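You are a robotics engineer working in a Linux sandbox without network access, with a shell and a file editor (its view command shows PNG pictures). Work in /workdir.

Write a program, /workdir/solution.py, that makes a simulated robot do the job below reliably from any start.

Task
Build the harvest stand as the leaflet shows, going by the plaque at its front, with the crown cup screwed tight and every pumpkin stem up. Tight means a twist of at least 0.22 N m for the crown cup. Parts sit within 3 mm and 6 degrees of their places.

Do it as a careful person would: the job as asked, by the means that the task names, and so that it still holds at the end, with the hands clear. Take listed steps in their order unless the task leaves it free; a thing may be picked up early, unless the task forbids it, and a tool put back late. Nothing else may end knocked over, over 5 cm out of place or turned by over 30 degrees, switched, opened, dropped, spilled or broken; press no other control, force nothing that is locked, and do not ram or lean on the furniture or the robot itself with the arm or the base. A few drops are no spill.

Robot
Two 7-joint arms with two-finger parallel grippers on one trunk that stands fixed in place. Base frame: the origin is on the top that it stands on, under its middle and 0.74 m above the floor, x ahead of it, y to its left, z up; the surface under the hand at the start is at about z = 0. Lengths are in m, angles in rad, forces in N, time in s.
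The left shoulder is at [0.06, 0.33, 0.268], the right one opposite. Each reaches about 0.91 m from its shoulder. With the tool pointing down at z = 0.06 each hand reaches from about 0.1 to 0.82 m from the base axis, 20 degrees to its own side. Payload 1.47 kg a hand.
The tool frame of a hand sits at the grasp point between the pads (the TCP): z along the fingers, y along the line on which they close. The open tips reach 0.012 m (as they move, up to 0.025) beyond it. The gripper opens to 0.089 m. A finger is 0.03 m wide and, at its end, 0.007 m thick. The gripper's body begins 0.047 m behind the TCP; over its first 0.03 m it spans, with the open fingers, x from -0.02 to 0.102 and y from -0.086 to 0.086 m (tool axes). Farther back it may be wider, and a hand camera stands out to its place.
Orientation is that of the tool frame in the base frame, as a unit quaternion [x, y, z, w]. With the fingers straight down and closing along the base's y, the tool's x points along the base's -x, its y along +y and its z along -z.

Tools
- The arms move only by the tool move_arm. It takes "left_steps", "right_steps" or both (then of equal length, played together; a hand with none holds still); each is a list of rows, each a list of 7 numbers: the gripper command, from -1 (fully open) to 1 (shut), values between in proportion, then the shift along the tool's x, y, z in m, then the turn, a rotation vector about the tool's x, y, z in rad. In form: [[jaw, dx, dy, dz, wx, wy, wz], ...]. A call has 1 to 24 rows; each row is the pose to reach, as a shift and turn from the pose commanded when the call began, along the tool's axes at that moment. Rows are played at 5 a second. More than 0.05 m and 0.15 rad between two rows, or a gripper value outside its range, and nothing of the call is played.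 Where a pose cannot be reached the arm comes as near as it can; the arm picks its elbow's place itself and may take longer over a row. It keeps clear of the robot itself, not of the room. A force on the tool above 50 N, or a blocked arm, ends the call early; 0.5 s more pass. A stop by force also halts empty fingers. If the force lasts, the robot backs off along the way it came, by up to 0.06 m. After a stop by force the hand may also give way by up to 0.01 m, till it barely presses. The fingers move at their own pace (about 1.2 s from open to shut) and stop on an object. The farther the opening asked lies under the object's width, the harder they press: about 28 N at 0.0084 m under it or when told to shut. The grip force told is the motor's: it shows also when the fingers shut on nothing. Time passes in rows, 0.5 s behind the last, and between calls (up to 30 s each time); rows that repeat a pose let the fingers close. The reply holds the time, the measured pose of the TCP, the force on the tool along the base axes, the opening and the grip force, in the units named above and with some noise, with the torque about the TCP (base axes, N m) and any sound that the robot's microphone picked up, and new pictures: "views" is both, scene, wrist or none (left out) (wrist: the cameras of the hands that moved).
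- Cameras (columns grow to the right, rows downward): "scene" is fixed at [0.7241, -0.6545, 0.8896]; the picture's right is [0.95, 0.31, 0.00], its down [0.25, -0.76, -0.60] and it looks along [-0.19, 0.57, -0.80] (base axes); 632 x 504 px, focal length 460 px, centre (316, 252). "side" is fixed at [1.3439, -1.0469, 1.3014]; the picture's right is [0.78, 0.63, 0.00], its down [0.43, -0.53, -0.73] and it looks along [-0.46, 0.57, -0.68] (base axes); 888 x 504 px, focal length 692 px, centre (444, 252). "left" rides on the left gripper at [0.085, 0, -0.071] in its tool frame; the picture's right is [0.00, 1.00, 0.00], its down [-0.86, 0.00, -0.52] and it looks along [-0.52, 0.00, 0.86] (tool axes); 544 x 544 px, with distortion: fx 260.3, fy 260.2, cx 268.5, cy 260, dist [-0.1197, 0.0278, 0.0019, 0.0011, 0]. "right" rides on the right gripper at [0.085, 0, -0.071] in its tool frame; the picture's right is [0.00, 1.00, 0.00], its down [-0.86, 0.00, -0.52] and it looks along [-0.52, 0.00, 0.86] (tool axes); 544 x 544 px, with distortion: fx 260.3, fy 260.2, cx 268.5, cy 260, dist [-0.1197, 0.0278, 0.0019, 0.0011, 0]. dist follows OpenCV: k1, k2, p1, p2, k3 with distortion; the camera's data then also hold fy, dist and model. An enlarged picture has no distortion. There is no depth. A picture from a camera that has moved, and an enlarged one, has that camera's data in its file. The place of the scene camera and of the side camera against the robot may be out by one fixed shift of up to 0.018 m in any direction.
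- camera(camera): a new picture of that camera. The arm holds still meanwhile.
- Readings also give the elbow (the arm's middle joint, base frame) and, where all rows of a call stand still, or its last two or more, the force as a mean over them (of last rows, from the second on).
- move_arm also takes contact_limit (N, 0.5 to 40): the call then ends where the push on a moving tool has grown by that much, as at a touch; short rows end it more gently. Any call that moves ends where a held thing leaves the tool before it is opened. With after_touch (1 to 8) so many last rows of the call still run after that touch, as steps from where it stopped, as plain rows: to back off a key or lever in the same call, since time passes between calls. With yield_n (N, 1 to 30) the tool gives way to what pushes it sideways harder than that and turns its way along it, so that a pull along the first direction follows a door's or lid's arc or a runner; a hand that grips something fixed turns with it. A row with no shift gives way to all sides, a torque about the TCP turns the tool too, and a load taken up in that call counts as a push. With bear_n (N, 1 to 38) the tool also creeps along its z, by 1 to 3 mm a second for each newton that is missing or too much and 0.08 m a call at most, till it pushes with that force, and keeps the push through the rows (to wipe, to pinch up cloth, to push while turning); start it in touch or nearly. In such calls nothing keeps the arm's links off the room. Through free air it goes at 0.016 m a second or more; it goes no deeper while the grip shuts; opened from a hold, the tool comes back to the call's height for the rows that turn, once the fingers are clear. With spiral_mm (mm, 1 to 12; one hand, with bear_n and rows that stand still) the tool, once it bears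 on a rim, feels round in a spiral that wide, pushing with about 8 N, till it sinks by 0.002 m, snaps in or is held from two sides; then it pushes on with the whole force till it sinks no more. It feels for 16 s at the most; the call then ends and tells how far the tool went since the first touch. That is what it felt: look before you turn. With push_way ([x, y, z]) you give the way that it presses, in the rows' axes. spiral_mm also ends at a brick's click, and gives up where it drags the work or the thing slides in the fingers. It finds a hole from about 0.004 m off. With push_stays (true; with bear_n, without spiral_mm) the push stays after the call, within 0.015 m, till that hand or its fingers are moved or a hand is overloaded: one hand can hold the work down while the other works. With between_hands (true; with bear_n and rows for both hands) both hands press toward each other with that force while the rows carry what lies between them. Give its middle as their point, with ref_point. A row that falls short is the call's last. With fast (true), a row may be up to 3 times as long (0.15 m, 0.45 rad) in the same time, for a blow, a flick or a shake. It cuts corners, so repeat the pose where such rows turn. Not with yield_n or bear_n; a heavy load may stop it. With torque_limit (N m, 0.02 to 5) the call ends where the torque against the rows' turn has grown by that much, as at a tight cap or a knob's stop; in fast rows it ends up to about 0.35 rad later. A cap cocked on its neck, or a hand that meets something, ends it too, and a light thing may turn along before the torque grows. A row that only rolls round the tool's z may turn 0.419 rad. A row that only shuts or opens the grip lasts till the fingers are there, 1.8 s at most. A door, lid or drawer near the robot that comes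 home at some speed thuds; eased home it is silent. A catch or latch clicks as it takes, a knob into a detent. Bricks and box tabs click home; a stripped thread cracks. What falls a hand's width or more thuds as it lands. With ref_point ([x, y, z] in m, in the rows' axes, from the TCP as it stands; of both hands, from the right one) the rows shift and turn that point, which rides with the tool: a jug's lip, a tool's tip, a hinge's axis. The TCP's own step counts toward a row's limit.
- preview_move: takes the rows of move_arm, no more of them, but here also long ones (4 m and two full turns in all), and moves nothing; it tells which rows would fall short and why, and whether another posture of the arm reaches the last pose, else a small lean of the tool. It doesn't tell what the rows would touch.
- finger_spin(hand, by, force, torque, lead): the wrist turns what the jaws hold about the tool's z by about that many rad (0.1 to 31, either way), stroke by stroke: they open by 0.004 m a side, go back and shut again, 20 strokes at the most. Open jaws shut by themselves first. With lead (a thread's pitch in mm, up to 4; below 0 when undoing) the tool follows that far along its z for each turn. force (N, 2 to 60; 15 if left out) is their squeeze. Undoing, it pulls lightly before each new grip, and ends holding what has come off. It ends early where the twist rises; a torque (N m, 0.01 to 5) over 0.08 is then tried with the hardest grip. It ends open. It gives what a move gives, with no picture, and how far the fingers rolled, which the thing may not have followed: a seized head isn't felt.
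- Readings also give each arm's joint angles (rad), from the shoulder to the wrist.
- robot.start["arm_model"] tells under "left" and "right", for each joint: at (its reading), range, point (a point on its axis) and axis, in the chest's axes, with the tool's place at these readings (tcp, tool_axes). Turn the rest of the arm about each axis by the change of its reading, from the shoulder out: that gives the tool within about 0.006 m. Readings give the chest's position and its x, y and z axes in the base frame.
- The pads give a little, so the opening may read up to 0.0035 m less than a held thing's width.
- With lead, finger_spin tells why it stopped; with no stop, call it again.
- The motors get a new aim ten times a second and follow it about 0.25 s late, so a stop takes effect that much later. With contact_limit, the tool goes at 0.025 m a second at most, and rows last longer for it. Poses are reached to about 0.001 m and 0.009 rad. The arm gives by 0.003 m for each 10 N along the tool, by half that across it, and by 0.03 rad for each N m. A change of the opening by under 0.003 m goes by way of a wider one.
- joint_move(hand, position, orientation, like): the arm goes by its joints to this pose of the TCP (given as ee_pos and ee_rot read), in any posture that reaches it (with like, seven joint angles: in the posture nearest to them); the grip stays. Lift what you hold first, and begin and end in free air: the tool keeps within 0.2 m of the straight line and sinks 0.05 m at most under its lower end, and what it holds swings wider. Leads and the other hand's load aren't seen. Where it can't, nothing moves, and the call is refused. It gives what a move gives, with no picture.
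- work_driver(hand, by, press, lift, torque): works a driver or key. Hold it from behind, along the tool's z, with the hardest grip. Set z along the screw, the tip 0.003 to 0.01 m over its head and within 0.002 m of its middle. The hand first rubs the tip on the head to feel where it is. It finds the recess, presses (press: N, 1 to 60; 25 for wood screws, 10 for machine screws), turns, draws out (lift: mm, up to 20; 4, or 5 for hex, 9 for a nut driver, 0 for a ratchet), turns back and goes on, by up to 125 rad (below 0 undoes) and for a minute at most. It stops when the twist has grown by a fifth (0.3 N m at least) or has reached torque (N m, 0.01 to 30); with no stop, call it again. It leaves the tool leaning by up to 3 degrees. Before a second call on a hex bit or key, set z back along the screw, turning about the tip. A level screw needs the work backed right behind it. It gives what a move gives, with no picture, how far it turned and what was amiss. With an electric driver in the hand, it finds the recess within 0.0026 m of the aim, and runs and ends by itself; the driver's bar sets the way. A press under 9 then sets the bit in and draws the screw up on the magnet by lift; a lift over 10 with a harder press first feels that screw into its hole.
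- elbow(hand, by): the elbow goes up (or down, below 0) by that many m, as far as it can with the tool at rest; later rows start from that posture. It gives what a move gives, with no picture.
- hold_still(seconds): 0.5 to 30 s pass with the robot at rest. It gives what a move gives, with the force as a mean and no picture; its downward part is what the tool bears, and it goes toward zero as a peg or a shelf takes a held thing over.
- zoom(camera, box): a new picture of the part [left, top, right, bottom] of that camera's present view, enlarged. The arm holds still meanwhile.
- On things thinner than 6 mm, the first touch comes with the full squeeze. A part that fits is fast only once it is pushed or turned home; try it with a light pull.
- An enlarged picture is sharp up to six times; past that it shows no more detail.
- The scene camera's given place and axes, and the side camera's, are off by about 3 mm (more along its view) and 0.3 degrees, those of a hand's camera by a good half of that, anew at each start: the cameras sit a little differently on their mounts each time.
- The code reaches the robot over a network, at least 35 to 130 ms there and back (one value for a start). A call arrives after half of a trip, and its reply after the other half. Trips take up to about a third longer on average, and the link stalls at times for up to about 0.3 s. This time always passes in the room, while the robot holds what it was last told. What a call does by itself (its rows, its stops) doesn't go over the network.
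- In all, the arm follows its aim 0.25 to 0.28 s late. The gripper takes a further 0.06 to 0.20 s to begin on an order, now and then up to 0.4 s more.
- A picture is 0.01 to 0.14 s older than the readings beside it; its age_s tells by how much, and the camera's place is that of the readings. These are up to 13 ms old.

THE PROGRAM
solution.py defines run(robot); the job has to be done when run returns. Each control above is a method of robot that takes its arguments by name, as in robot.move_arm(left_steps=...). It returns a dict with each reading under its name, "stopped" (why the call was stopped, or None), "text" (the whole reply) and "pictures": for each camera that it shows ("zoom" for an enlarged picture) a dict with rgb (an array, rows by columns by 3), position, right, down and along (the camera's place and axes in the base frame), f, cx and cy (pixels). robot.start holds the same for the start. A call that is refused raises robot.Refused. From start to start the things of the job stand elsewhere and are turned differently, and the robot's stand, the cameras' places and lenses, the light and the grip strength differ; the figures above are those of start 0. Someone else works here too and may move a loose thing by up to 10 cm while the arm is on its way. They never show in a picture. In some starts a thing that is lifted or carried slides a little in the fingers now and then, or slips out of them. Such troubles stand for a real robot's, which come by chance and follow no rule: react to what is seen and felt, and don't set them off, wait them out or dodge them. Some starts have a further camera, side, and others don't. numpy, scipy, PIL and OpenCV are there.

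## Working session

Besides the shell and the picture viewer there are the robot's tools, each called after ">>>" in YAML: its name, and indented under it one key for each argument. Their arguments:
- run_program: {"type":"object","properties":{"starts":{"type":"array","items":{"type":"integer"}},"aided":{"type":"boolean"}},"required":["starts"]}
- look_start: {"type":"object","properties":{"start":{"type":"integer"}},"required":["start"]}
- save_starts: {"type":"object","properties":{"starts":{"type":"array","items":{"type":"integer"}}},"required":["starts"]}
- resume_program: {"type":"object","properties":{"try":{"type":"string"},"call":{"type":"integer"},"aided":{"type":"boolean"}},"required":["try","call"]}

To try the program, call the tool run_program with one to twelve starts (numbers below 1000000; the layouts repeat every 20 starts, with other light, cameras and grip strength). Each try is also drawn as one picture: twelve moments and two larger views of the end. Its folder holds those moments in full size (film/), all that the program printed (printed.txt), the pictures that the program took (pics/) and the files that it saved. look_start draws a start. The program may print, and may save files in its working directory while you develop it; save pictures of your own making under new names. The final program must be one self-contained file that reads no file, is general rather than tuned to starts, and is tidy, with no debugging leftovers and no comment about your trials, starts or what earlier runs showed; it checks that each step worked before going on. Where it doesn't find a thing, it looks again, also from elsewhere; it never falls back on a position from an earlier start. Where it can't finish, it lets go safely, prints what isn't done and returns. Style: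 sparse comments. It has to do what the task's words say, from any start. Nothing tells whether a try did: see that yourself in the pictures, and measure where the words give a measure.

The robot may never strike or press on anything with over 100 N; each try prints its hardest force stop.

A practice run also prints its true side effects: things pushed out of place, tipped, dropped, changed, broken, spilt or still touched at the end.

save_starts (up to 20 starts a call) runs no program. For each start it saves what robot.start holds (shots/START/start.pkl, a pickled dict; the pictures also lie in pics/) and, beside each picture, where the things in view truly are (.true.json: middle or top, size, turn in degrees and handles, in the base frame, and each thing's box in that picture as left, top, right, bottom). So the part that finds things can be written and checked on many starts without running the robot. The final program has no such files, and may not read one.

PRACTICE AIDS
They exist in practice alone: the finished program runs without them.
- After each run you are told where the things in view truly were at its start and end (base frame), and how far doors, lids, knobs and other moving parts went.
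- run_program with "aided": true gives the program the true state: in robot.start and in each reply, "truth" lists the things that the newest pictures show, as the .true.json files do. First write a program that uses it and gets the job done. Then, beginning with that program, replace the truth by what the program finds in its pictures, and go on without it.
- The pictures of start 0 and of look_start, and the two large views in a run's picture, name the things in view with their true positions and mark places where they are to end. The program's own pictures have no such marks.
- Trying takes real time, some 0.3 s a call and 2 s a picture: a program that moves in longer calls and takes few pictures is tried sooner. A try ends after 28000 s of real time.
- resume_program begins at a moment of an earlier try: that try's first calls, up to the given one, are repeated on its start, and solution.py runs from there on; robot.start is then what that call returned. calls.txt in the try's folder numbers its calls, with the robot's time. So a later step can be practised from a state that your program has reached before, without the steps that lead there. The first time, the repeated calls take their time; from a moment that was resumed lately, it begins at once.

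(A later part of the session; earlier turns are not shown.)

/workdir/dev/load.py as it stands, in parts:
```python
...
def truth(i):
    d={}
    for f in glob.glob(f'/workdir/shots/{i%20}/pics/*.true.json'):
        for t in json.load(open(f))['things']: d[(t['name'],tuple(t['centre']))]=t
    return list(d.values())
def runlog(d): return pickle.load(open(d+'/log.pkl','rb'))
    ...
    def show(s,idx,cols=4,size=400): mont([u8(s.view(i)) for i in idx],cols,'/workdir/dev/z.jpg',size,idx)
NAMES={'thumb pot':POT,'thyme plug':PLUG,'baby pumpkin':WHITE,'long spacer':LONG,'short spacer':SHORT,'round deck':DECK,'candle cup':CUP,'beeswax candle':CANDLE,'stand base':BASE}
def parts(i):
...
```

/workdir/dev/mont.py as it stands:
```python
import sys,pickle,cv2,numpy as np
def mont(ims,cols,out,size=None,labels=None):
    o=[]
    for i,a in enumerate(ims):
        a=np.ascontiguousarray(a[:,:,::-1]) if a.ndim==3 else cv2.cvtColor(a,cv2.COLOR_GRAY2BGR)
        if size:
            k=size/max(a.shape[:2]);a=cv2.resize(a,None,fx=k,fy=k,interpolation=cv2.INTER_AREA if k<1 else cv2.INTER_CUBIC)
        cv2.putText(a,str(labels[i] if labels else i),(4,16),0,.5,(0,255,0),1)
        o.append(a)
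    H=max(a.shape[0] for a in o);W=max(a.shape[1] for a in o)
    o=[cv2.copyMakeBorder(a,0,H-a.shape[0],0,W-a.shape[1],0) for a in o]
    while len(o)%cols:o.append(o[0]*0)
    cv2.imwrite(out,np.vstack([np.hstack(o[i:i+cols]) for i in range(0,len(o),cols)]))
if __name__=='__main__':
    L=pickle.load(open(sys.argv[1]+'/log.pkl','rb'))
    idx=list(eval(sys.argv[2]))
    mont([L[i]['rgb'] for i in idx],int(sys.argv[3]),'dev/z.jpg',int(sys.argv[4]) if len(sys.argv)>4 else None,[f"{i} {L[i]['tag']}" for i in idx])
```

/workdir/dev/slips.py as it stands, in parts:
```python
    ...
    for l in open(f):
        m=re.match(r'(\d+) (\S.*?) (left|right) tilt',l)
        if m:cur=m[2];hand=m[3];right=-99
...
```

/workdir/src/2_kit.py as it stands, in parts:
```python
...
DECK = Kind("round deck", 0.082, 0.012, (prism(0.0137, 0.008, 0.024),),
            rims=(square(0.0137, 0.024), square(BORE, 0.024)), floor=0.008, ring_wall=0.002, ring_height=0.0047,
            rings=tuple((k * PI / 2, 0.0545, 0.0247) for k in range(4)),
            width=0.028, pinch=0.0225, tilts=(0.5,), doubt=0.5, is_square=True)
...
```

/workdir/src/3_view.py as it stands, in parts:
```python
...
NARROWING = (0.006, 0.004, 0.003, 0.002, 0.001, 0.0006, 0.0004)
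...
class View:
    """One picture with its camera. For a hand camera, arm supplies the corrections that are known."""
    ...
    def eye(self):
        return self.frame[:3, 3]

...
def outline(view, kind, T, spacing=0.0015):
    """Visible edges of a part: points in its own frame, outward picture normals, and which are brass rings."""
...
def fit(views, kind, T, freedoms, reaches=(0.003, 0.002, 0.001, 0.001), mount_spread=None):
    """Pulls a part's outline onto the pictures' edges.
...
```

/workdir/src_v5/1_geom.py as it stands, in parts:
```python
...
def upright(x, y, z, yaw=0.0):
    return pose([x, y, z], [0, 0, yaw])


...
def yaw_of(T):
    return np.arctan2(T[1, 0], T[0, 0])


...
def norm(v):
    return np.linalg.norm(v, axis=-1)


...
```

```bash
cd /workdir/dev; cat > plug.py <<'E'
from load import *
def Rz(a):a=np.radians(a);return np.array([[np.cos(a),-np.sin(a)],[np.sin(a),np.cos(a)]])
o=[]
for i in range(20):
    T=truth(i)
    for g in [t for t in T if t['name']=='thyme plug']:
        p=min((t for t in T if t['name']=='thumb pot'),key=lambda t:norm(np.subtract(t['centre'],g['centre'])))
        o.append(Rz(-(g['yaw']-90))@np.subtract(g['centre'],p['centre'])[:2]*1000)
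o=np.array(o);o=o[norm(o-np.median(o,0))<5];print(o.mean(0),o.std(0),len(o));off=o.mean(0)-[-90,0]
D={80:(475,-45,90,[(517,-119,517,-118,92),(389,-45,389,-45,170),(516,28,517,28,73)]),
81:(539,-16,136,[(622,-37,622,-36,-135),(479,-77,479,-76,178),(515,65,515,66,-143)]),
82:(487,-40,90,[(530,-113,530,-112,94),(402,-42,403,-42,167),(528,33,530,34,75)]),
83:(507,-46,89,[(547,-121,549,-120,85),(421,-45,421,-43,163),(550,26,551,25,68)]),
84:(482,-47,91,[(526,-121,528,-121,86),(397,-49,398,-49,163),(524,26,526,25,72)]),
85:(490,-45,88,[(530,-120,532,-119,83),(404,-43,404,-40,160),(534,28,535,29,152)]),
86:(503,-48,88,[(543,-122,543,-122,50),(419,-43,420,-43,168),(550,24,549,25,101)]),
87:(453,-45,95,[(502,-114,504,-112,90),(368,-51,367,-49,168),(490,33,492,34,88)]),
88:(457,-42,91,[(502,-115,503,-113,97),(372,-43,371,-41,165),(498,34,499,34,77)]),
97:(437,-45,136,[(519,-65,517,-66,-76),(378,-106,378,-104,148),(413,38,414,38,-171)])}
for s,(x,y,a,L) in D.items():
    ring=np.array([[x,y]+Rz(a-90+k)@[85,0] for k in(60,180,300)])
    c=[np.array(l[2:4])-Rz(l[4]-90)@off for l in L]
    print(s,'in pot',np.array([norm(q-l[:2]) for q,l in zip(c,L)]),'on base',np.array([norm(ring-q).min() for q in c]))
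E
python3 plug.py
```

```text
[-89.2    0.37] [0.28 0.6 ] 60
80 in pot [1.   0.88 0.17] on base [1.31 1.16 1.56]
81 in pot [1.08 0.38 0.97] on base [1.38 0.7  0.24]
82 in pot [0.97 1.46 1.41] on base [1.22 3.1  0.44]
83 in pot [1.36 1.13 1.04] on base [0.06 1.1  2.01]
84 in pot [1.21 1.42 1.57] on base [2.01 1.78 3.1 ]
85 in pot [1.37 2.12 0.95] on base [1.48 1.51 1.04]
86 in pot [0.88 1.47 1.79] on base [1.49 2.44 0.47]
87 in pot [2.02 1.4  1.36] on base [2.68 2.79 2.78]
88 in pot [1.56 1.41 0.22] on base [2.03 1.83 1.48]
97 in pot [1.38 1.13 1.66] on base [1.79 1.27 1.07]
```

>>> run_program:
  starts: [89,90,91,92,93,94,95,96,98,99]

```text
start 89: the program ran to its end; ended at 917 s after 573 calls; force stops 0; side effects: none; picture: runs/037_start89/film.png
truly, at the start (base frame, m): stand base middle [0.479, -0.046, 0.103], turned 92.0 degrees; thumb pot middle [0.594, -0.432, 0.031], turned 92.0 degrees; thyme plug middle [0.505, -0.436, 0.049], turned 92.0 degrees; baby pumpkin middle [0.405, -0.441, 0.029], turned 92.0 degrees; thumb pot middle [0.59, -0.338, 0.031], turned 92.0 degrees; thyme plug middle [0.501, -0.341, 0.049], turned 92.0 degrees; baby pumpkin middle [0.401, -0.345, 0.029], turned 132.0 degrees; thumb pot middle [0.586, -0.243, 0.031], turned 92.0 degrees; thyme plug middle [0.497, -0.246, 0.049], turned 92.0 degrees; baby pumpkin middle [0.397, -0.25, 0.029], turned 172.0 degrees; long spacer middle [0.35, 0.365, 0.056], turned 90.0 degrees; short spacer middle [0.42, 0.365, 0.033], turned 90.0 degrees; round deck middle [0.407, 0.225, 0.02], turned 90.0 degrees; candle cup middle [0.525, 0.14, 0.019], turned 90.0 degrees; beeswax candle middle [0.525, 0.288, 0.031], turned 90.0 degrees; candle cup middle [0.525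, 0.215, 0.019], turned 90.0 degrees
truly, at the end (base frame, m): stand base middle [0.479, -0.046, 0.103], turned 92.0 degrees; thumb pot middle [0.523, -0.117, 0.047], turned 83.0 degrees; thyme plug middle [0.525, -0.115, 0.07], turned 87.0 degrees; baby pumpkin middle [0.438, -0.12, 0.045], turned 65.0 degrees; thumb pot middle [0.393, -0.049, 0.047], turned 153.0 degrees; thyme plug middle [0.393, -0.049, 0.07], turned 166.0 degrees; baby pumpkin middle [0.434, 0.026, 0.045], turned -137.0 degrees; thumb pot middle [0.517, 0.029, 0.047], turned 85.0 degrees; thyme plug middle [0.519, 0.029, 0.07], turned 72.0 degrees; baby pumpkin middle [0.562, -0.043, 0.045], turned 94.0 degrees; long spacer middle [0.479, -0.047, 0.071], turned -178.0 degrees; short spacer middle [0.478, -0.046, 0.168], turned 92.0 degrees; round deck middle [0.478, -0.046, 0.131], turned -179.0 degrees; candle cup middle [0.476, 0.008, 0.138], turned -19.0 degrees; beeswax candle middle [0.476, 0.008, 0.154], turned 72.0 degrees; candle cup middle [0.479, -0.101, 0.138], turned 52.0 degrees
The stand is built: the crown cup bore 0.35 N m, and the loose parts sit within 1.7 mm of their places.

start 90: the program ran to its end; ended at 984 s after 615 calls; force stops 0; side effects: none; picture: runs/037_start90/film.png
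truly, at the start (base frame, m): stand base middle [0.45, -0.046, 0.103], turned 92.0 degrees; thumb pot middle [0.593, -0.43, 0.031], turned 91.0 degrees; thyme plug middle [0.504, -0.432, 0.049], turned 91.0 degrees; baby pumpkin middle [0.403, -0.435, 0.029], turned 91.0 degrees; thumb pot middle [0.591, -0.336, 0.031], turned 91.0 degrees; thyme plug middle [0.502, -0.337, 0.049], turned 91.0 degrees; baby pumpkin middle [0.401, -0.339, 0.029], turned 131.0 degrees; thumb pot middle [0.589, -0.241, 0.031], turned 91.0 degrees; thyme plug middle [0.5, -0.242, 0.049], turned 91.0 degrees; baby pumpkin middle [0.399, -0.244, 0.029], turned 171.0 degrees; long spacer middle [0.35, 0.365, 0.056], turned 90.0 degrees; short spacer middle [0.42, 0.365, 0.033], turned 90.0 degrees; round deck middle [0.407, 0.225, 0.02], turned 90.0 degrees; candle cup middle [0.525, 0.14, 0.019], turned 90.0 degrees; beeswax candle middle [0.525, 0.288, 0.031], turned 90.0 degrees; candle cup middle [0.525, 0.215, 0.019], turned 90.0 degrees
truly, at the end (base frame, m): stand base middle [0.45, -0.046, 0.103], turned 92.0 degrees; thumb pot middle [0.494, -0.118, 0.047], turned 85.0 degrees; thyme plug middle [0.496, -0.116, 0.07], turned 84.0 degrees; baby pumpkin middle [0.41, -0.12, 0.045], turned 63.0 degrees; thumb pot middle [0.365, -0.05, 0.047], turned 134.0 degrees; thyme plug middle [0.364, -0.049, 0.07], turned 163.0 degrees; baby pumpkin middle [0.406, 0.024, 0.045], turned -141.0 degrees; thumb pot middle [0.489, 0.029, 0.047], turned 113.0 degrees; thyme plug middle [0.49, 0.029, 0.07], turned 82.0 degrees; baby pumpkin middle [0.534, -0.044, 0.045], turned 142.0 degrees; long spacer middle [0.45, -0.047, 0.071], turned 92.0 degrees; short spacer middle [0.45, -0.046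, 0.168], turned 91.0 degrees; round deck middle [0.45, -0.046, 0.131], turned 90.0 degrees; candle cup middle [0.449, 0.009, 0.138], turned 68.0 degrees; beeswax candle middle [0.449, 0.008, 0.154], turned 70.0 degrees; candle cup middle [0.449, -0.101, 0.138], turned 52.0 degrees
The stand is built: the crown cup bore 0.32 N m, and the loose parts sit within 5.1 mm of their places.

start 91: the program ran to its end; ended at 1421 s after 793 calls; force stops 0; side effects: none; picture: runs/037_start91/film.png
truly, at the start (base frame, m): stand base middle [0.506, -0.048, 0.103], turned 89.0 degrees; thumb pot middle [0.587, -0.462, 0.031], turned 90.0 degrees; thyme plug middle [0.498, -0.461, 0.049], turned 90.0 degrees; baby pumpkin middle [0.397, -0.461, 0.029], turned 90.0 degrees; thumb pot middle [0.588, -0.367, 0.031], turned 90.0 degrees; thyme plug middle [0.498, -0.366, 0.049], turned 90.0 degrees; baby pumpkin middle [0.398, -0.366, 0.029], turned 130.0 degrees; thumb pot middle [0.588, -0.272, 0.031], turned 90.0 degrees; thyme plug middle [0.499, -0.271, 0.049], turned 90.0 degrees; baby pumpkin middle [0.398, -0.27, 0.029], turned 170.0 degrees; long spacer middle [0.35, 0.365, 0.056], turned 90.0 degrees; short spacer middle [0.42, 0.365, 0.033], turned 90.0 degrees; round deck middle [0.407, 0.225, 0.02], turned 90.0 degrees; candle cup middle [0.525, 0.14, 0.019], turned 90.0 degrees; beeswax candle middle [0.525, 0.288, 0.031], turned 90.0 degrees; candle cup middle [0.525, 0.215, 0.019], turned 90.0 degrees
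truly, at the end (base frame, m): stand base middle [0.506, -0.048, 0.103], turned 89.0 degrees; thumb pot middle [0.547, -0.123, 0.047], turned 79.0 degrees; thyme plug middle [0.548, -0.122, 0.07], turned 86.0 degrees; baby pumpkin middle [0.462, -0.12, 0.045], turned -12.0 degrees; thumb pot middle [0.421, -0.046, 0.047], turned 128.0 degrees; thyme plug middle [0.422, -0.046, 0.07], turned 91.0 degrees; baby pumpkin middle [0.465, 0.027, 0.045], turned 74.0 degrees; thumb pot middle [0.55, 0.024, 0.047], turned 109.0 degrees; thyme plug middle [0.551, 0.024, 0.07], turned 70.0 degrees; baby pumpkin middle [0.59, -0.05, 0.045], turned 119.0 degrees; long spacer middle [0.506, -0.048, 0.071], turned 179.0 degrees; short spacer middle [0.506, -0.048, 0.168], turned 89.0 degrees; round deck middle [0.506, -0.048, 0.131], turned 179.0 degrees; candle cup middle [0.508, 0.008, 0.138], turned 67.0 degrees; beeswax candle middle [0.508, 0.008, 0.154], turned 68.0 degrees; candle cup middle [0.505, -0.101, 0.138], turned 48.0 degrees
the right hand is empty; trying again
the right hand is empty; trying again
the right hand is empty; trying again
the white pumpkin is not where it was; trying again
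the right hand is empty; trying again
The stand is built: the crown cup bore 0.39 N m, and the loose parts sit within 1.1 mm of their places.

start 92: the program ran to its end; ended at 4680 s after 1877 calls; force stops 0; side effects: harvest thyme1 on the floor; picture: runs/037_start92/film.png
truly, at the start (base frame, m): stand base middle [0.492, -0.045, 0.103], turned 91.0 degrees; thumb pot middle [0.603, -0.428, 0.031], turned 93.0 degrees; thyme plug middle [0.514, -0.432, 0.049], turned 93.0 degrees; baby pumpkin middle [0.413, -0.438, 0.029], turned 93.0 degrees; thumb pot middle [0.598, -0.334, 0.031], turned 93.0 degrees; thyme plug middle [0.509, -0.337, 0.049], turned 93.0 degrees; baby pumpkin middle [0.409, -0.342, 0.029], turned 133.0 degrees; thumb pot middle [0.594, -0.239, 0.031], turned 93.0 degrees; thyme plug middle [0.505, -0.242, 0.049], turned 93.0 degrees; baby pumpkin middle [0.405, -0.247, 0.029], turned 173.0 degrees; long spacer middle [0.347, 0.364, 0.056], turned 93.0 degrees; short spacer middle [0.417, 0.368, 0.033], turned 93.0 degrees; round deck middle [0.412, 0.228, 0.02], turned 93.0 degrees; candle cup middle [0.534, 0.149, 0.019], turned 93.0 degrees; beeswax candle middle [0.526, 0.297, 0.031], turned 93.0 degrees; candle cup middle [0.53, 0.224, 0.019], turned 93.0 degrees
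truly, at the end (base frame, m): stand base middle [0.492, -0.045, 0.103], turned 91.0 degrees; thumb pot middle [0.536, -0.119, 0.047], turned 84.0 degrees; thyme plug middle [0.603, -0.434, 0.049], turned -82.0 degrees; baby pumpkin middle [0.415, -0.434, 0.029], turned 94.0 degrees; thumb pot middle [0.408, -0.046, 0.047], turned 153.0 degrees; thyme plug middle [1.154, -0.078, -0.72], turned -111.0 degrees; baby pumpkin middle [0.403, -0.351, 0.029], turned 130.0 degrees; thumb pot middle [0.535, 0.029, 0.047], turned 83.0 degrees; thyme plug middle [0.629, -0.378, 0.027], turned 42.0 degrees; baby pumpkin middle [0.41, -0.244, 0.029], turned 81.0 degrees; long spacer middle [0.347, 0.364, 0.056], turned 93.0 degrees; short spacer middle [0.417, 0.368, 0.033], turned 93.0 degrees; round deck middle [0.412, 0.228, 0.02], turned 93.0 degrees; candle cup middle [0.534, 0.149, 0.019], turned 93.0 degrees; beeswax candle middle [0.526, 0.297, 0.031], turned 93.0 degrees; candle cup middle [0.53, 0.224, 0.019], turned 93.0 degrees
the thyme plug did not go down to its seat; trying again
the right hand is empty; trying again
the right hand is empty; trying again
the right hand is empty; trying again
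the right hand is empty; trying again
the right hand is empty; trying again
the right hand is empty; trying again
the right hand is empty; trying again
the right hand is empty; trying again
the right hand did not get a hold; trying again
the right hand is empty; trying again
the right hand is empty; trying again
Stopping, as the thyme plug could not be set in its place. Not in place: thyme plug, thyme plug, thyme plug, white pumpkin, white pumpkin, white pumpkin, long spacer, round deck, candle cup, candle cup, candle, candle, orange pumpkin, orange pumpkin, short spacer, crown cup, orange pumpkin.

start 93: the program ran to its end; ended at 1036 s after 620 calls; force stops 0; side effects: none; picture: runs/037_start93/film.png
truly, at the start (base frame, m): stand base middle [0.521, -0.038, 0.103], turned 90.0 degrees; thumb pot middle [0.575, -0.467, 0.031], turned 86.0 degrees; thyme plug middle [0.486, -0.462, 0.049], turned 86.0 degrees; baby pumpkin middle [0.385, -0.456, 0.029], turned 86.0 degrees; thumb pot middle [0.58, -0.373, 0.031], turned 86.0 degrees; thyme plug middle [0.491, -0.367, 0.049], turned 86.0 degrees; baby pumpkin middle [0.391, -0.361, 0.029], turned 126.0 degrees; thumb pot middle [0.586, -0.278, 0.031], turned 86.0 degrees; thyme plug middle [0.497, -0.272, 0.049], turned 86.0 degrees; baby pumpkin middle [0.397, -0.266, 0.029], turned 166.0 degrees; long spacer middle [0.35, 0.365, 0.056], turned 90.0 degrees; short spacer middle [0.42, 0.365, 0.033], turned 90.0 degrees; round deck middle [0.407, 0.225, 0.02], turned 90.0 degrees; candle cup middle [0.525, 0.14, 0.019], turned 90.0 degrees; beeswax candle middle [0.525, 0.288, 0.031], turned 90.0 degrees; candle cup middle [0.525, 0.215, 0.019], turned 90.0 degrees
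truly, at the end (base frame, m): stand base middle [0.521, -0.038, 0.103], turned 90.0 degrees; thumb pot middle [0.563, -0.111, 0.047], turned 77.0 degrees; thyme plug middle [0.565, -0.11, 0.07], turned 88.0 degrees; baby pumpkin middle [0.479, -0.111, 0.045], turned -13.0 degrees; thumb pot middle [0.435, -0.039, 0.047], turned 107.0 degrees; thyme plug middle [0.435, -0.04, 0.07], turned 96.0 degrees; baby pumpkin middle [0.477, 0.036, 0.045], turned -144.0 degrees; thumb pot middle [0.562, 0.037, 0.047], turned 88.0 degrees; thyme plug middle [0.563, 0.038, 0.07], turned 86.0 degrees; baby pumpkin middle [0.605, -0.036, 0.045], turned -163.0 degrees; long spacer middle [0.521, -0.037, 0.071], turned -180.0 degrees; short spacer middle [0.521, -0.037, 0.168], turned 90.0 degrees; round deck middle [0.52, -0.038, 0.131], turned -180.0 degrees; candle cup middle [0.521, 0.018, 0.138], turned -19.0 degrees; beeswax candle middle [0.521, 0.018, 0.154], turned 70.0 degrees; candle cup middle [0.521, -0.091, 0.138], turned 51.0 degrees
The stand is built: the crown cup bore 0.31 N m, and the loose parts sit within 1.6 mm of their places.

start 94: the program ran to its end; ended at 988 s after 603 calls; force stops 0; side effects: none; picture: runs/037_start94/film.png
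truly, at the start (base frame, m): stand base middle [0.514, -0.054, 0.103], turned 91.0 degrees; thumb pot middle [0.582, -0.456, 0.031], turned 90.0 degrees; thyme plug middle [0.493, -0.455, 0.049], turned 90.0 degrees; baby pumpkin middle [0.392, -0.456, 0.029], turned 90.0 degrees; thumb pot middle [0.581, -0.361, 0.031], turned 90.0 degrees; thyme plug middle [0.492, -0.36, 0.049], turned 90.0 degrees; baby pumpkin middle [0.392, -0.361, 0.029], turned 130.0 degrees; thumb pot middle [0.581, -0.266, 0.031], turned 90.0 degrees; thyme plug middle [0.492, -0.265, 0.049], turned 90.0 degrees; baby pumpkin middle [0.391, -0.266, 0.029], turned 170.0 degrees; long spacer middle [0.347, 0.362, 0.056], turned 92.0 degrees; short spacer middle [0.417, 0.365, 0.033], turned 92.0 degrees; round deck middle [0.409, 0.225, 0.02], turned 92.0 degrees; candle cup middle [0.53, 0.144, 0.019], turned 92.0 degrees; beeswax candle middle [0.525, 0.292, 0.031], turned 92.0 degrees; candle cup middle [0.527, 0.219, 0.019], turned 92.0 degrees
truly, at the end (base frame, m): stand base middle [0.513, -0.054, 0.103], turned 89.0 degrees; thumb pot middle [0.554, -0.129, 0.047], turned 79.0 degrees; thyme plug middle [0.555, -0.129, 0.07], turned 85.0 degrees; baby pumpkin middle [0.469, -0.126, 0.045], turned -11.0 degrees; thumb pot middle [0.427, -0.053, 0.047], turned 129.0 degrees; thyme plug middle [0.427, -0.052, 0.07], turned 170.0 degrees; baby pumpkin middle [0.473, 0.02, 0.045], turned -141.0 degrees; thumb pot middle [0.557, 0.019, 0.047], turned 114.0 degrees; thyme plug middle [0.558, 0.019, 0.07], turned 77.0 degrees; baby pumpkin middle [0.597, -0.057, 0.045], turned -153.0 degrees; long spacer middle [0.512, -0.054, 0.071], turned 178.0 degrees; short spacer middle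 [0.513, -0.054, 0.168], turned 89.0 degrees; round deck middle [0.513, -0.054, 0.131], turned 179.0 degrees; candle cup middle [0.514, 0.001, 0.138], turned 61.0 degrees; beeswax candle middle [0.515, 0.001, 0.154], turned 61.0 degrees; candle cup middle [0.512, -0.107, 0.138], turned 51.0 degrees
the right hand is empty; trying again
The stand is built: the crown cup bore 0.30 N m, and the loose parts sit within 1.9 mm of their places.

start 95: the program ran to its end; ended at 968 s after 575 calls; force stops 0; side effects: none; picture: runs/037_start95/film.png
truly, at the start (base frame, m): stand base middle [0.475, -0.045, 0.103], turned 90.0 degrees; thumb pot middle [0.591, -0.463, 0.031], turned 86.0 degrees; thyme plug middle [0.502, -0.457, 0.049], turned 86.0 degrees; baby pumpkin middle [0.401, -0.451, 0.029], turned 86.0 degrees; thumb pot middle [0.597, -0.368, 0.031], turned 86.0 degrees; thyme plug middle [0.508, -0.362, 0.049], turned 86.0 degrees; baby pumpkin middle [0.408, -0.355, 0.029], turned 126.0 degrees; thumb pot middle [0.603, -0.273, 0.031], turned 86.0 degrees; thyme plug middle [0.514, -0.267, 0.049], turned 86.0 degrees; baby pumpkin middle [0.414, -0.26, 0.029], turned 166.0 degrees; long spacer middle [0.355, 0.371, 0.056], turned 90.0 degrees; short spacer middle [0.425, 0.371, 0.033], turned 90.0 degrees; round deck middle [0.412, 0.231, 0.02], turned 90.0 degrees; candle cup middle [0.53, 0.146, 0.019], turned 90.0 degrees; beeswax candle middle [0.53, 0.294, 0.031], turned 90.0 degrees; candle cup middle [0.53, 0.221, 0.019], turned 90.0 degrees
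truly, at the end (base frame, m): stand base middle [0.475, -0.045, 0.103], turned 90.0 degrees; thumb pot middle [0.517, -0.119, 0.047], turned 77.0 degrees; thyme plug middle [0.518, -0.118, 0.07], turned 86.0 degrees; baby pumpkin middle [0.432, -0.119, 0.045], turned 56.0 degrees; thumb pot middle [0.39, -0.046, 0.047], turned 108.0 degrees; thyme plug middle [0.391, -0.045, 0.07], turned 96.0 degrees; baby pumpkin middle [0.434, 0.028, 0.045], turned -144.0 degrees; thumb pot middle [0.516, 0.028, 0.047], turned 87.0 degrees; thyme plug middle [0.517, 0.027, 0.07], turned 76.0 degrees; baby pumpkin middle [0.56, -0.046, 0.045], turned 127.0 degrees; long spacer middle [0.475, -0.046, 0.071], turned 180.0 degrees; short spacer middle [0.475, -0.045, 0.168], turned 90.0 degrees; round deck middle [0.475, -0.045, 0.131], turned 180.0 degrees; candle cup middle [0.475, 0.01, 0.138], turned 69.0 degrees; beeswax candle middle [0.475, 0.01, 0.154], turned 70.0 degrees; candle cup middle [0.474, -0.099, 0.138], turned 61.0 degrees
The stand is built: the crown cup bore 0.36 N m, and the loose parts sit within 1.6 mm of their places.

start 96: the program ran to its end; ended at 928 s after 593 calls; force stops 0; side effects: none; picture: runs/037_start96/film.png
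truly, at the start (base frame, m): stand base middle [0.482, -0.039, 0.103], turned 92.0 degrees; thumb pot middle [0.586, -0.449, 0.031], turned 92.0 degrees; thyme plug middle [0.497, -0.452, 0.049], turned 92.0 degrees; baby pumpkin middle [0.397, -0.456, 0.029], turned 92.0 degrees; thumb pot middle [0.583, -0.354, 0.031], turned 92.0 degrees; thyme plug middle [0.494, -0.357, 0.049], turned 92.0 degrees; baby pumpkin middle [0.393, -0.361, 0.029], turned 132.0 degrees; thumb pot middle [0.58, -0.259, 0.031], turned 92.0 degrees; thyme plug middle [0.49, -0.262, 0.049], turned 92.0 degrees; baby pumpkin middle [0.39, -0.265, 0.029], turned 172.0 degrees; long spacer middle [0.354, 0.375, 0.056], turned 88.0 degrees; short spacer middle [0.424, 0.373, 0.033], turned 88.0 degrees; round deck middle [0.407, 0.233, 0.02], turned 88.0 degrees; candle cup middle [0.522, 0.145, 0.019], turned 88.0 degrees; beeswax candle middle [0.527, 0.293, 0.031], turned 88.0 degrees; candle cup middle [0.525, 0.22, 0.019], turned 88.0 degrees
truly, at the end (base frame, m): stand base middle [0.482, -0.039, 0.103], turned 92.0 degrees; thumb pot middle [0.528, -0.111, 0.047], turned 85.0 degrees; thyme plug middle [0.53, -0.111, 0.07], turned 43.0 degrees; baby pumpkin middle [0.443, -0.113, 0.045], turned -6.0 degrees; thumb pot middle [0.397, -0.043, 0.047], turned 134.0 degrees; thyme plug middle [0.399, -0.042, 0.07], turned 164.0 degrees; baby pumpkin middle [0.438, 0.032, 0.045], turned -138.0 degrees; thumb pot middle [0.521, 0.036, 0.047], turned 85.0 degrees; thyme plug middle [0.522, 0.036, 0.07], turned 73.0 degrees; baby pumpkin middle [0.567, -0.035, 0.045], turned 125.0 degrees; long spacer middle [0.482, -0.038, 0.071], turned -178.0 degrees; short spacer middle [0.482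, -0.039, 0.168], turned 92.0 degrees; round deck middle [0.482, -0.038, 0.131], turned -177.0 degrees; candle cup middle [0.48, 0.016, 0.138], turned 71.0 degrees; beeswax candle middle [0.48, 0.017, 0.154], turned 71.0 degrees; candle cup middle [0.484, -0.092, 0.138], turned 59.0 degrees
The stand is built: the crown cup bore 0.35 N m, and the loose parts sit within 1.7 mm of their places.

start 98: the program ran to its end; ended at 1100 s after 733 calls; force stops 0; side effects: none; picture: runs/037_start98/film.png
truly, at the start (base frame, m): stand base middle [0.486, -0.042, 0.103], turned 91.0 degrees; thumb pot middle [0.591, -0.461, 0.031], turned 90.0 degrees; thyme plug middle [0.502, -0.461, 0.049], turned 90.0 degrees; baby pumpkin middle [0.402, -0.462, 0.029], turned 90.0 degrees; thumb pot middle [0.591, -0.366, 0.031], turned 90.0 degrees; thyme plug middle [0.502, -0.366, 0.049], turned 90.0 degrees; baby pumpkin middle [0.402, -0.366, 0.029], turned 130.0 degrees; thumb pot middle [0.591, -0.271, 0.031], turned 90.0 degrees; thyme plug middle [0.502, -0.271, 0.049], turned 90.0 degrees; baby pumpkin middle [0.402, -0.271, 0.029], turned 170.0 degrees; long spacer middle [0.35, 0.365, 0.056], turned 90.0 degrees; short spacer middle [0.42, 0.365, 0.033], turned 90.0 degrees; round deck middle [0.407, 0.225, 0.02], turned 90.0 degrees; candle cup middle [0.525, 0.14, 0.019], turned 90.0 degrees; beeswax candle middle [0.525, 0.288, 0.031], turned 90.0 degrees; candle cup middle [0.525, 0.215, 0.019], turned 90.0 degrees
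truly, at the end (base frame, m): stand base middle [0.486, -0.042, 0.103], turned 91.0 degrees; thumb pot middle [0.529, -0.115, 0.047], turned 82.0 degrees; thyme plug middle [0.531, -0.115, 0.07], turned 86.0 degrees; baby pumpkin middle [0.444, -0.116, 0.045], turned -9.0 degrees; thumb pot middle [0.401, -0.045, 0.047], turned 132.0 degrees; thyme plug middle [0.4, -0.044, 0.07], turned 161.0 degrees; baby pumpkin middle [0.442, 0.029, 0.045], turned -139.0 degrees; thumb pot middle [0.526, 0.032, 0.047], turned 111.0 degrees; thyme plug middle [0.527, 0.03, 0.07], turned 72.0 degrees; baby pumpkin middle [0.57, -0.041, 0.045], turned 137.0 degrees; long spacer middle [0.485, -0.042, 0.071], turned -179.0 degrees; short spacer middle [0.486, -0.042, 0.168], turned 91.0 degrees; round deck middle [0.485, -0.042, 0.131], turned -179.0 degrees; candle cup middle [0.484, 0.013, 0.138], turned 70.0 degrees; beeswax candle middle [0.483, 0.013, 0.154], turned 71.0 degrees; candle cup middle [0.486, -0.096, 0.138], turned 62.0 degrees
The stand is built: the crown cup bore 0.32 N m, and the loose parts sit within 1.9 mm of their places.

start 99: the program ran to its end; ended at 1072 s after 683 calls; force stops 0; side effects: none; picture: runs/037_start99/film.png
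truly, at the start (base frame, m): stand base middle [0.477, -0.05, 0.103], turned 92.0 degrees; thumb pot middle [0.585, -0.441, 0.031], turned 89.0 degrees; thyme plug middle [0.496, -0.439, 0.049], turned 89.0 degrees; baby pumpkin middle [0.395, -0.439, 0.029], turned 89.0 degrees; thumb pot middle [0.586, -0.346, 0.031], turned 89.0 degrees; thyme plug middle [0.497, -0.344, 0.049], turned 89.0 degrees; baby pumpkin middle [0.396, -0.344, 0.029], turned 129.0 degrees; thumb pot middle [0.587, -0.251, 0.031], turned 89.0 degrees; thyme plug middle [0.497, -0.249, 0.049], turned 89.0 degrees; baby pumpkin middle [0.397, -0.249, 0.029], turned 169.0 degrees; long spacer middle [0.348, 0.369, 0.056], turned 89.0 degrees; short spacer middle [0.418, 0.367, 0.033], turned 89.0 degrees; round deck middle [0.402, 0.227, 0.02], turned 89.0 degrees; candle cup middle [0.518, 0.139, 0.019], turned 89.0 degrees; beeswax candle middle [0.521, 0.287, 0.031], turned 89.0 degrees; candle cup middle [0.519, 0.214, 0.019], turned 89.0 degrees
truly, at the end (base frame, m): stand base middle [0.422, -0.03, 0.103], turned 93.0 degrees; thumb pot middle [0.469, -0.102, 0.047], turned 83.0 degrees; thyme plug middle [0.47, -0.1, 0.07], turned 95.0 degrees; baby pumpkin middle [0.383, -0.105, 0.045], turned 62.0 degrees; thumb pot middle [0.338, -0.035, 0.047], turned 132.0 degrees; thyme plug middle [0.338, -0.034, 0.07], turned 173.0 degrees; baby pumpkin middle [0.376, 0.041, 0.045], turned -141.0 degrees; thumb pot middle [0.461, 0.046, 0.047], turned 113.0 degrees; thyme plug middle [0.463, 0.046, 0.07], turned 66.0 degrees; baby pumpkin middle [0.508, -0.026, 0.045], turned 152.0 degrees; long spacer middle [0.422, -0.03, 0.071], turned 93.0 degrees; short spacer middle [0.422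, -0.03, 0.168], turned 93.0 degrees; round deck middle [0.423, -0.03, 0.131], turned 93.0 degrees; candle cup middle [0.419, 0.024, 0.138], turned -22.0 degrees; beeswax candle middle [0.419, 0.024, 0.154], turned 69.0 degrees; candle cup middle [0.425, -0.084, 0.138], turned 59.0 degrees
The stand is built: the crown cup bore 0.40 N m, and the loose parts sit within 2.5 mm of their places.
```

```bash
cd /workdir/dev; cp ../solution.py ../solution_v5_final.py; cat > fpics.py <<'E'
import glob,json,sys,cv2,numpy as np
from mont import mont
def files(d): return sorted(glob.glob('/workdir/runs/'+d+'/pics/*.png'),key=lambda f:int(f.split('/')[-1].split('_')[0]))
def num(f): return int(f.split('/')[-1].split('_')[0])
if __name__=='__main__':
    fs=[f for f in files(sys.argv[1]) if int(sys.argv[2])<=num(f)<=int(sys.argv[3])][::int(sys.argv[4])]
    mont([cv2.imread(f)[:,:,::-1] for f in fs],int(sys.argv[5]),'z.jpg',int(sys.argv[6]),[num(f) for f in fs]);print(len(fs))
E
ls ../runs/037_start92/pics | sort -n | tail -1; grep hold_still ../runs/037_start92/calls.txt | cut -d' ' -f1 | tr '\n' ' '; python3 fpics.py 037_start92 140 330 1 9 170
```

```text
1951_zoom.png
155 188 342 470 726 854 1116 1238 1420 1431 1710 59
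```

View /workdir/dev/z.jpg

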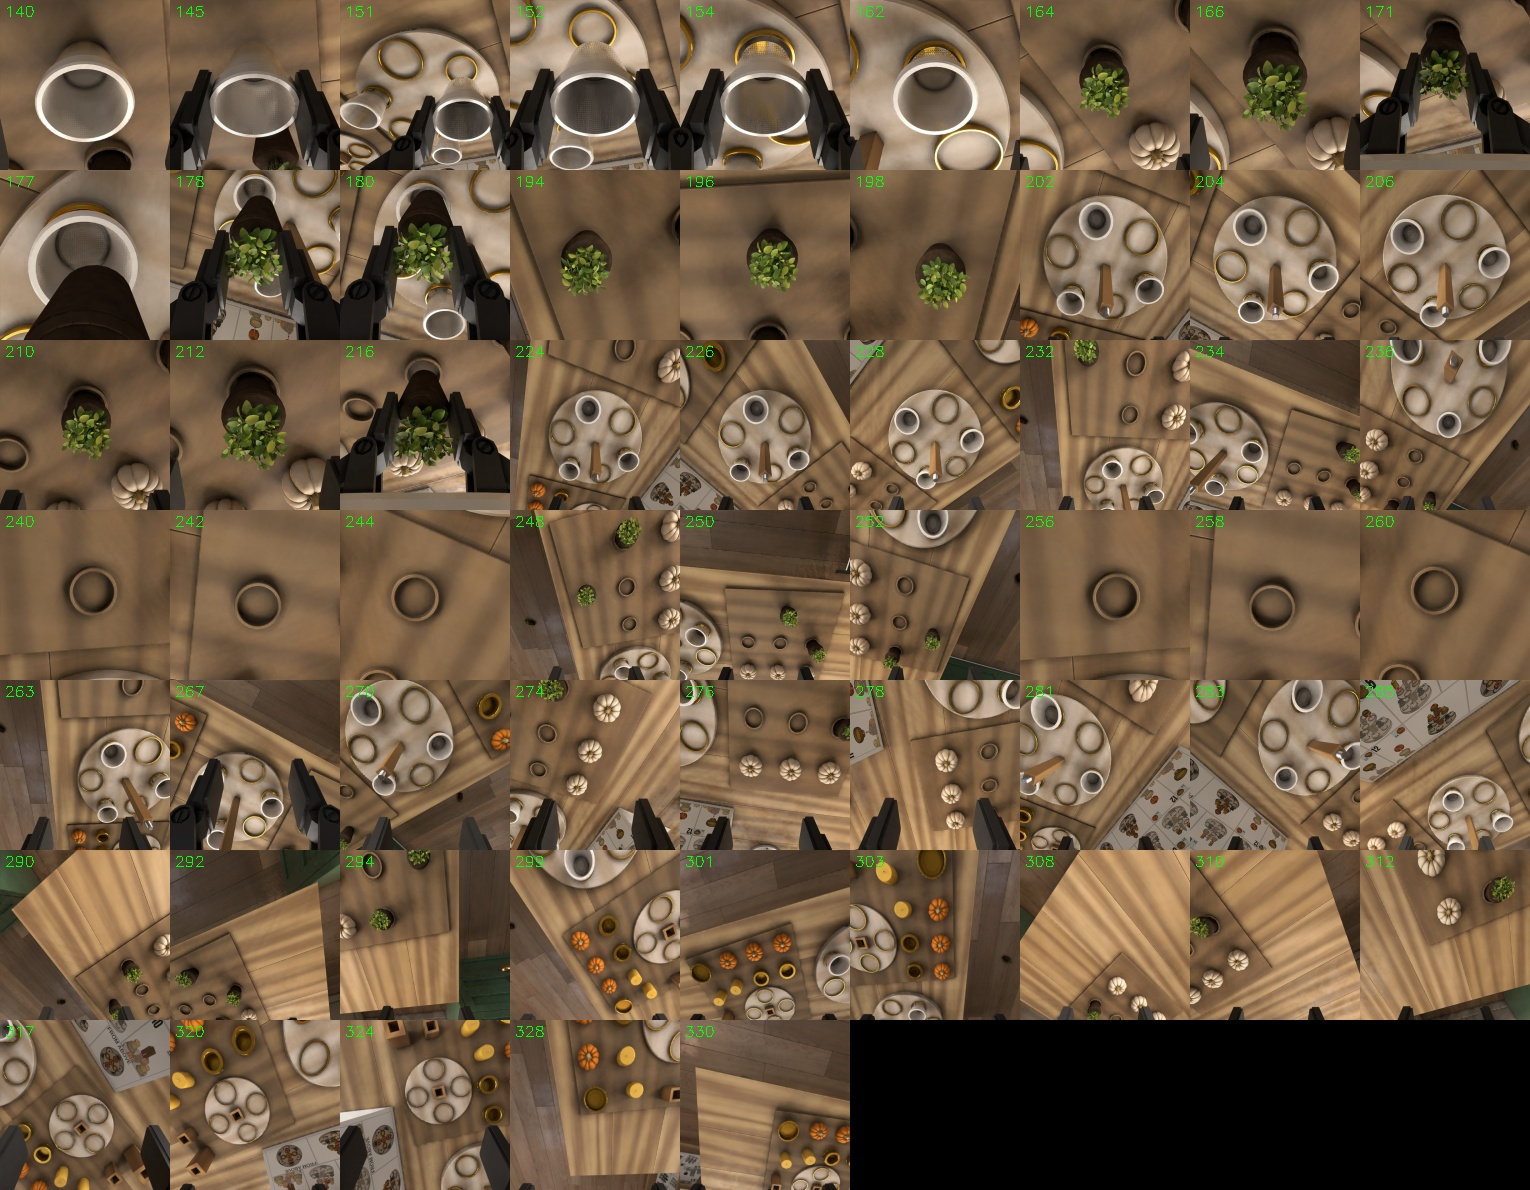

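```bash
cd /workdir/dev; sed -n '148,156p;182,189p' ../runs/037_start92/calls.txt | tr '\n' ';'; echo; cat > slide.py <<'E'
from load import *
import re,ast
for f in sorted(glob.glob('/workdir/runs/02[5-9]*/dbg.txt')+glob.glob('/workdir/runs/03*/dbg.txt')):
    d=f.split('/')[-2];cur=None;H=[];o=[];drop=False
    def flush(end):
        if H and (end or np.abs(np.sum([h[0] for h in H],0))[2]>3.5 or abs(sum(h[1] for h in H))>4 or np.ptp([h[2] for h in H])>.8):
            o.append('%s%s dz%s gap%s'%(cur.split()[-1][:4] if 'pump' not in cur else cur[:3],end,[round(h[0][2]) for h in H],'/'.join('%.1f'%h[2] for h in (H[0],H[-1]))))
        H.clear()
    for l in open(f):
        m=re.match(r'(\d+) (\S.*?) (left|right) tilt',l)
        if m:flush('');cur=m[2];drop=False
        w=l.split()
        if len(w)>2 and w[1]=='DROP':drop=True
        if len(w)>2 and w[1]=='held' and cur:
            a=[ast.literal_eval(x) for x in re.findall(r'\[.*?\]',l)];H.append((np.array(a[0]),a[1][1],float(w[-1])))
        if 'hand is empty' in l:flush('' if drop else '!OUT')
    flush('')
    if o:print(d[:3],d[9:],'; '.join(o).replace(', ',','))
E
python3 slide.py | cut -c1-330
```

```text
148 186.9 s joint_move;149 189.5 s move_arm;150 189.6 s zoom;151 189.8 s zoom;152 192.7 s move_arm;153 192.7 s zoom;154 194.8 s move_arm;155 196.4 s hold_still;156 197.6 s move_arm;182 255.7 s move_arm;183 257.3 s move_arm;184 258.8 s move_arm;185 258.9 s zoom;186 260.6 s move_arm;187 262.9 s joint_move;188 264.5 s hold_still;189 266.7 s move_arm;
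025 17 whi dz[0,-2,0] gap52.4/51.3; cand dz[-6,0,0] gap29.7/29.7; ora!OUT dz[0] gap42.1/42.1
025 3 plug!OUT dz[0] gap41.1/41.1; plug dz[6,0,0] gap40.0/40.0; cup dz[0,0,0] gap43.9/43.0; cup!OUT dz[0] gap43.7/43.7
025 6 cup!OUT dz[0] gap43.6/43.6; cup dz[0,-5,0] gap42.9/42.9
026 31 pot dz[0,0,0] gap50.4/49.2; deck!OUT dz[0] gap27.6/27.6
027 11 whi!OUT dz[0] gap51.3/51.3
027 8 plug dz[8,0,0] gap40.2/40.2; deck!OUT dz[0] gap28.1/28.1
028 31 cup!OUT dz[0] gap43.8/43.8
028 40 deck dz[0,-3,0] gap28.1/28.1
028 44 spac dz[-1,0,0] gap28.2/28.2
028 45 cup!OUT dz[0] gap43.7/43.7; cup dz[0,-7,0] gap43.7/43.1
028 46 plug dz[0,0,0] gap41.3/40.2; whi!OUT dz[0] gap50.6/50.6
028 47 pot dz[0,-3,0] gap50.1/49.2; whi dz[0,0,0] gap52.1/51.2
029 49 ora dz[0,0,-6] gap42.4/42.4
033 12 pot dz[0,0,0] gap50.8/49.9; pot dz[0,-3,6] gap49.6/48.8; pot dz[1,0,0] gap49.3/49.3; cup!OUT dz[-12] gap50.7/50.7
033 14 pot dz[0,0,0] gap50.6/49.6; cup!OUT dz[0] gap44.5/44.5; cup dz[4,0,0] gap43.4/43.4; cand dz[0,-4,0] gap29.7/29.7
033 16 deck dz[0,-3,-5] gap28.0/28.0
033 18 ora dz[0,0,-6] gap41.8/41.8
033 2 spac dz[-1,-6,-1] gap36.0/36.0
033 6 pot dz[-1,0,0] gap49.1/49.0; whi dz[0,-2,0] gap53.0/52.1
033 63 spac!OUT dz[10] gap35.9/35.9; deck dz[0,-3,0] gap27.9/27.9; ora!OUT dz[0] gap41.5/41.5
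034 2 plug!OUT dz[0] gap41.3/41.3
034 23 plug dz[0,4,0] gap39.9/39.9; plug!OUT dz[0] gap40.5/40.5; plug!OUT dz[0] gap41.3/41.3
034 26 cand dz[0,-4,0] gap30.0/29.5
034 61 pot dz[0,-10,0] gap50.7/50.7
```

```bash
cd /workdir/dev; grep -n -A4 'def grip_pose' ../src/*.py | cut -d- -f3-; cat > d90.py <<'E'
from load import *
from fpics import files,num
L=runlog('/workdir/runs/034_start26');print(L[542][2]['stopped'],np.array(L[542][1]['left_steps'])[:,3]*1000)
def fv(f):
    p=json.load(open(f[:-3]+'json'));p['rgb']=cv2.imread(f)[:,:,::-1];return View(p)
for f in files('037_start90'):
    if num(f)<370:continue
    v=fv(f)
    if norm(v.eye[:2]-[.45,-.046])>.22:continue
    T0=upright(.45,-.046,.119,.02)
    n=len(outline(v,DECK,T0)[0])
    if n<300:continue
    T,m=fit([v],DECK,T0,np.diag([.01,.01,.005,0,0,.2])[[0,1,2,5]],NARROWING[:5])
    if m>.5:print(num(f),np.round(T[:2,3]*1000,1),'%.1f %.2f'%(np.degrees(yaw_of(T)),m),end='; ')
E
python3 d90.py; python3 fpics.py 037_start90 385 700 1 10 150
```

```text
../src/5_plan.py:88:def grip_pose(kind, foot, yaw, tilt):
    return hand_pose(foot + (kind.pinch + 0.01 * abs(tilt)) * UP, yaw, tilt) @ pose([0, 0, -PAD])


stopped in row 4 (left hand): the force on the tool changed by as much as was asked; the commanded pose now lies on the row's line, as far along as the tool got [4.33 5.03 7.03 8.03 8.03]
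385 [448.2 -46.8] 2.0 0.81; 400 [449.9 -49.3] 1.9 0.71; 435 [448.7 -49. ] 2.0 0.50; 439 [448.7 -49.3] 2.1 0.82; 490 [449.9 -49.3] 1.7 0.65; 537 [452.  -47.3] 0.6 0.52; 542 [452.1 -47.3] 0.3 0.68; 558 [452.1 -47.1] 0.3 0.62; 579 [452.4 -46.9] 0.4 0.78; 607 [450.4 -49.3] 0.4 0.54; 74
```

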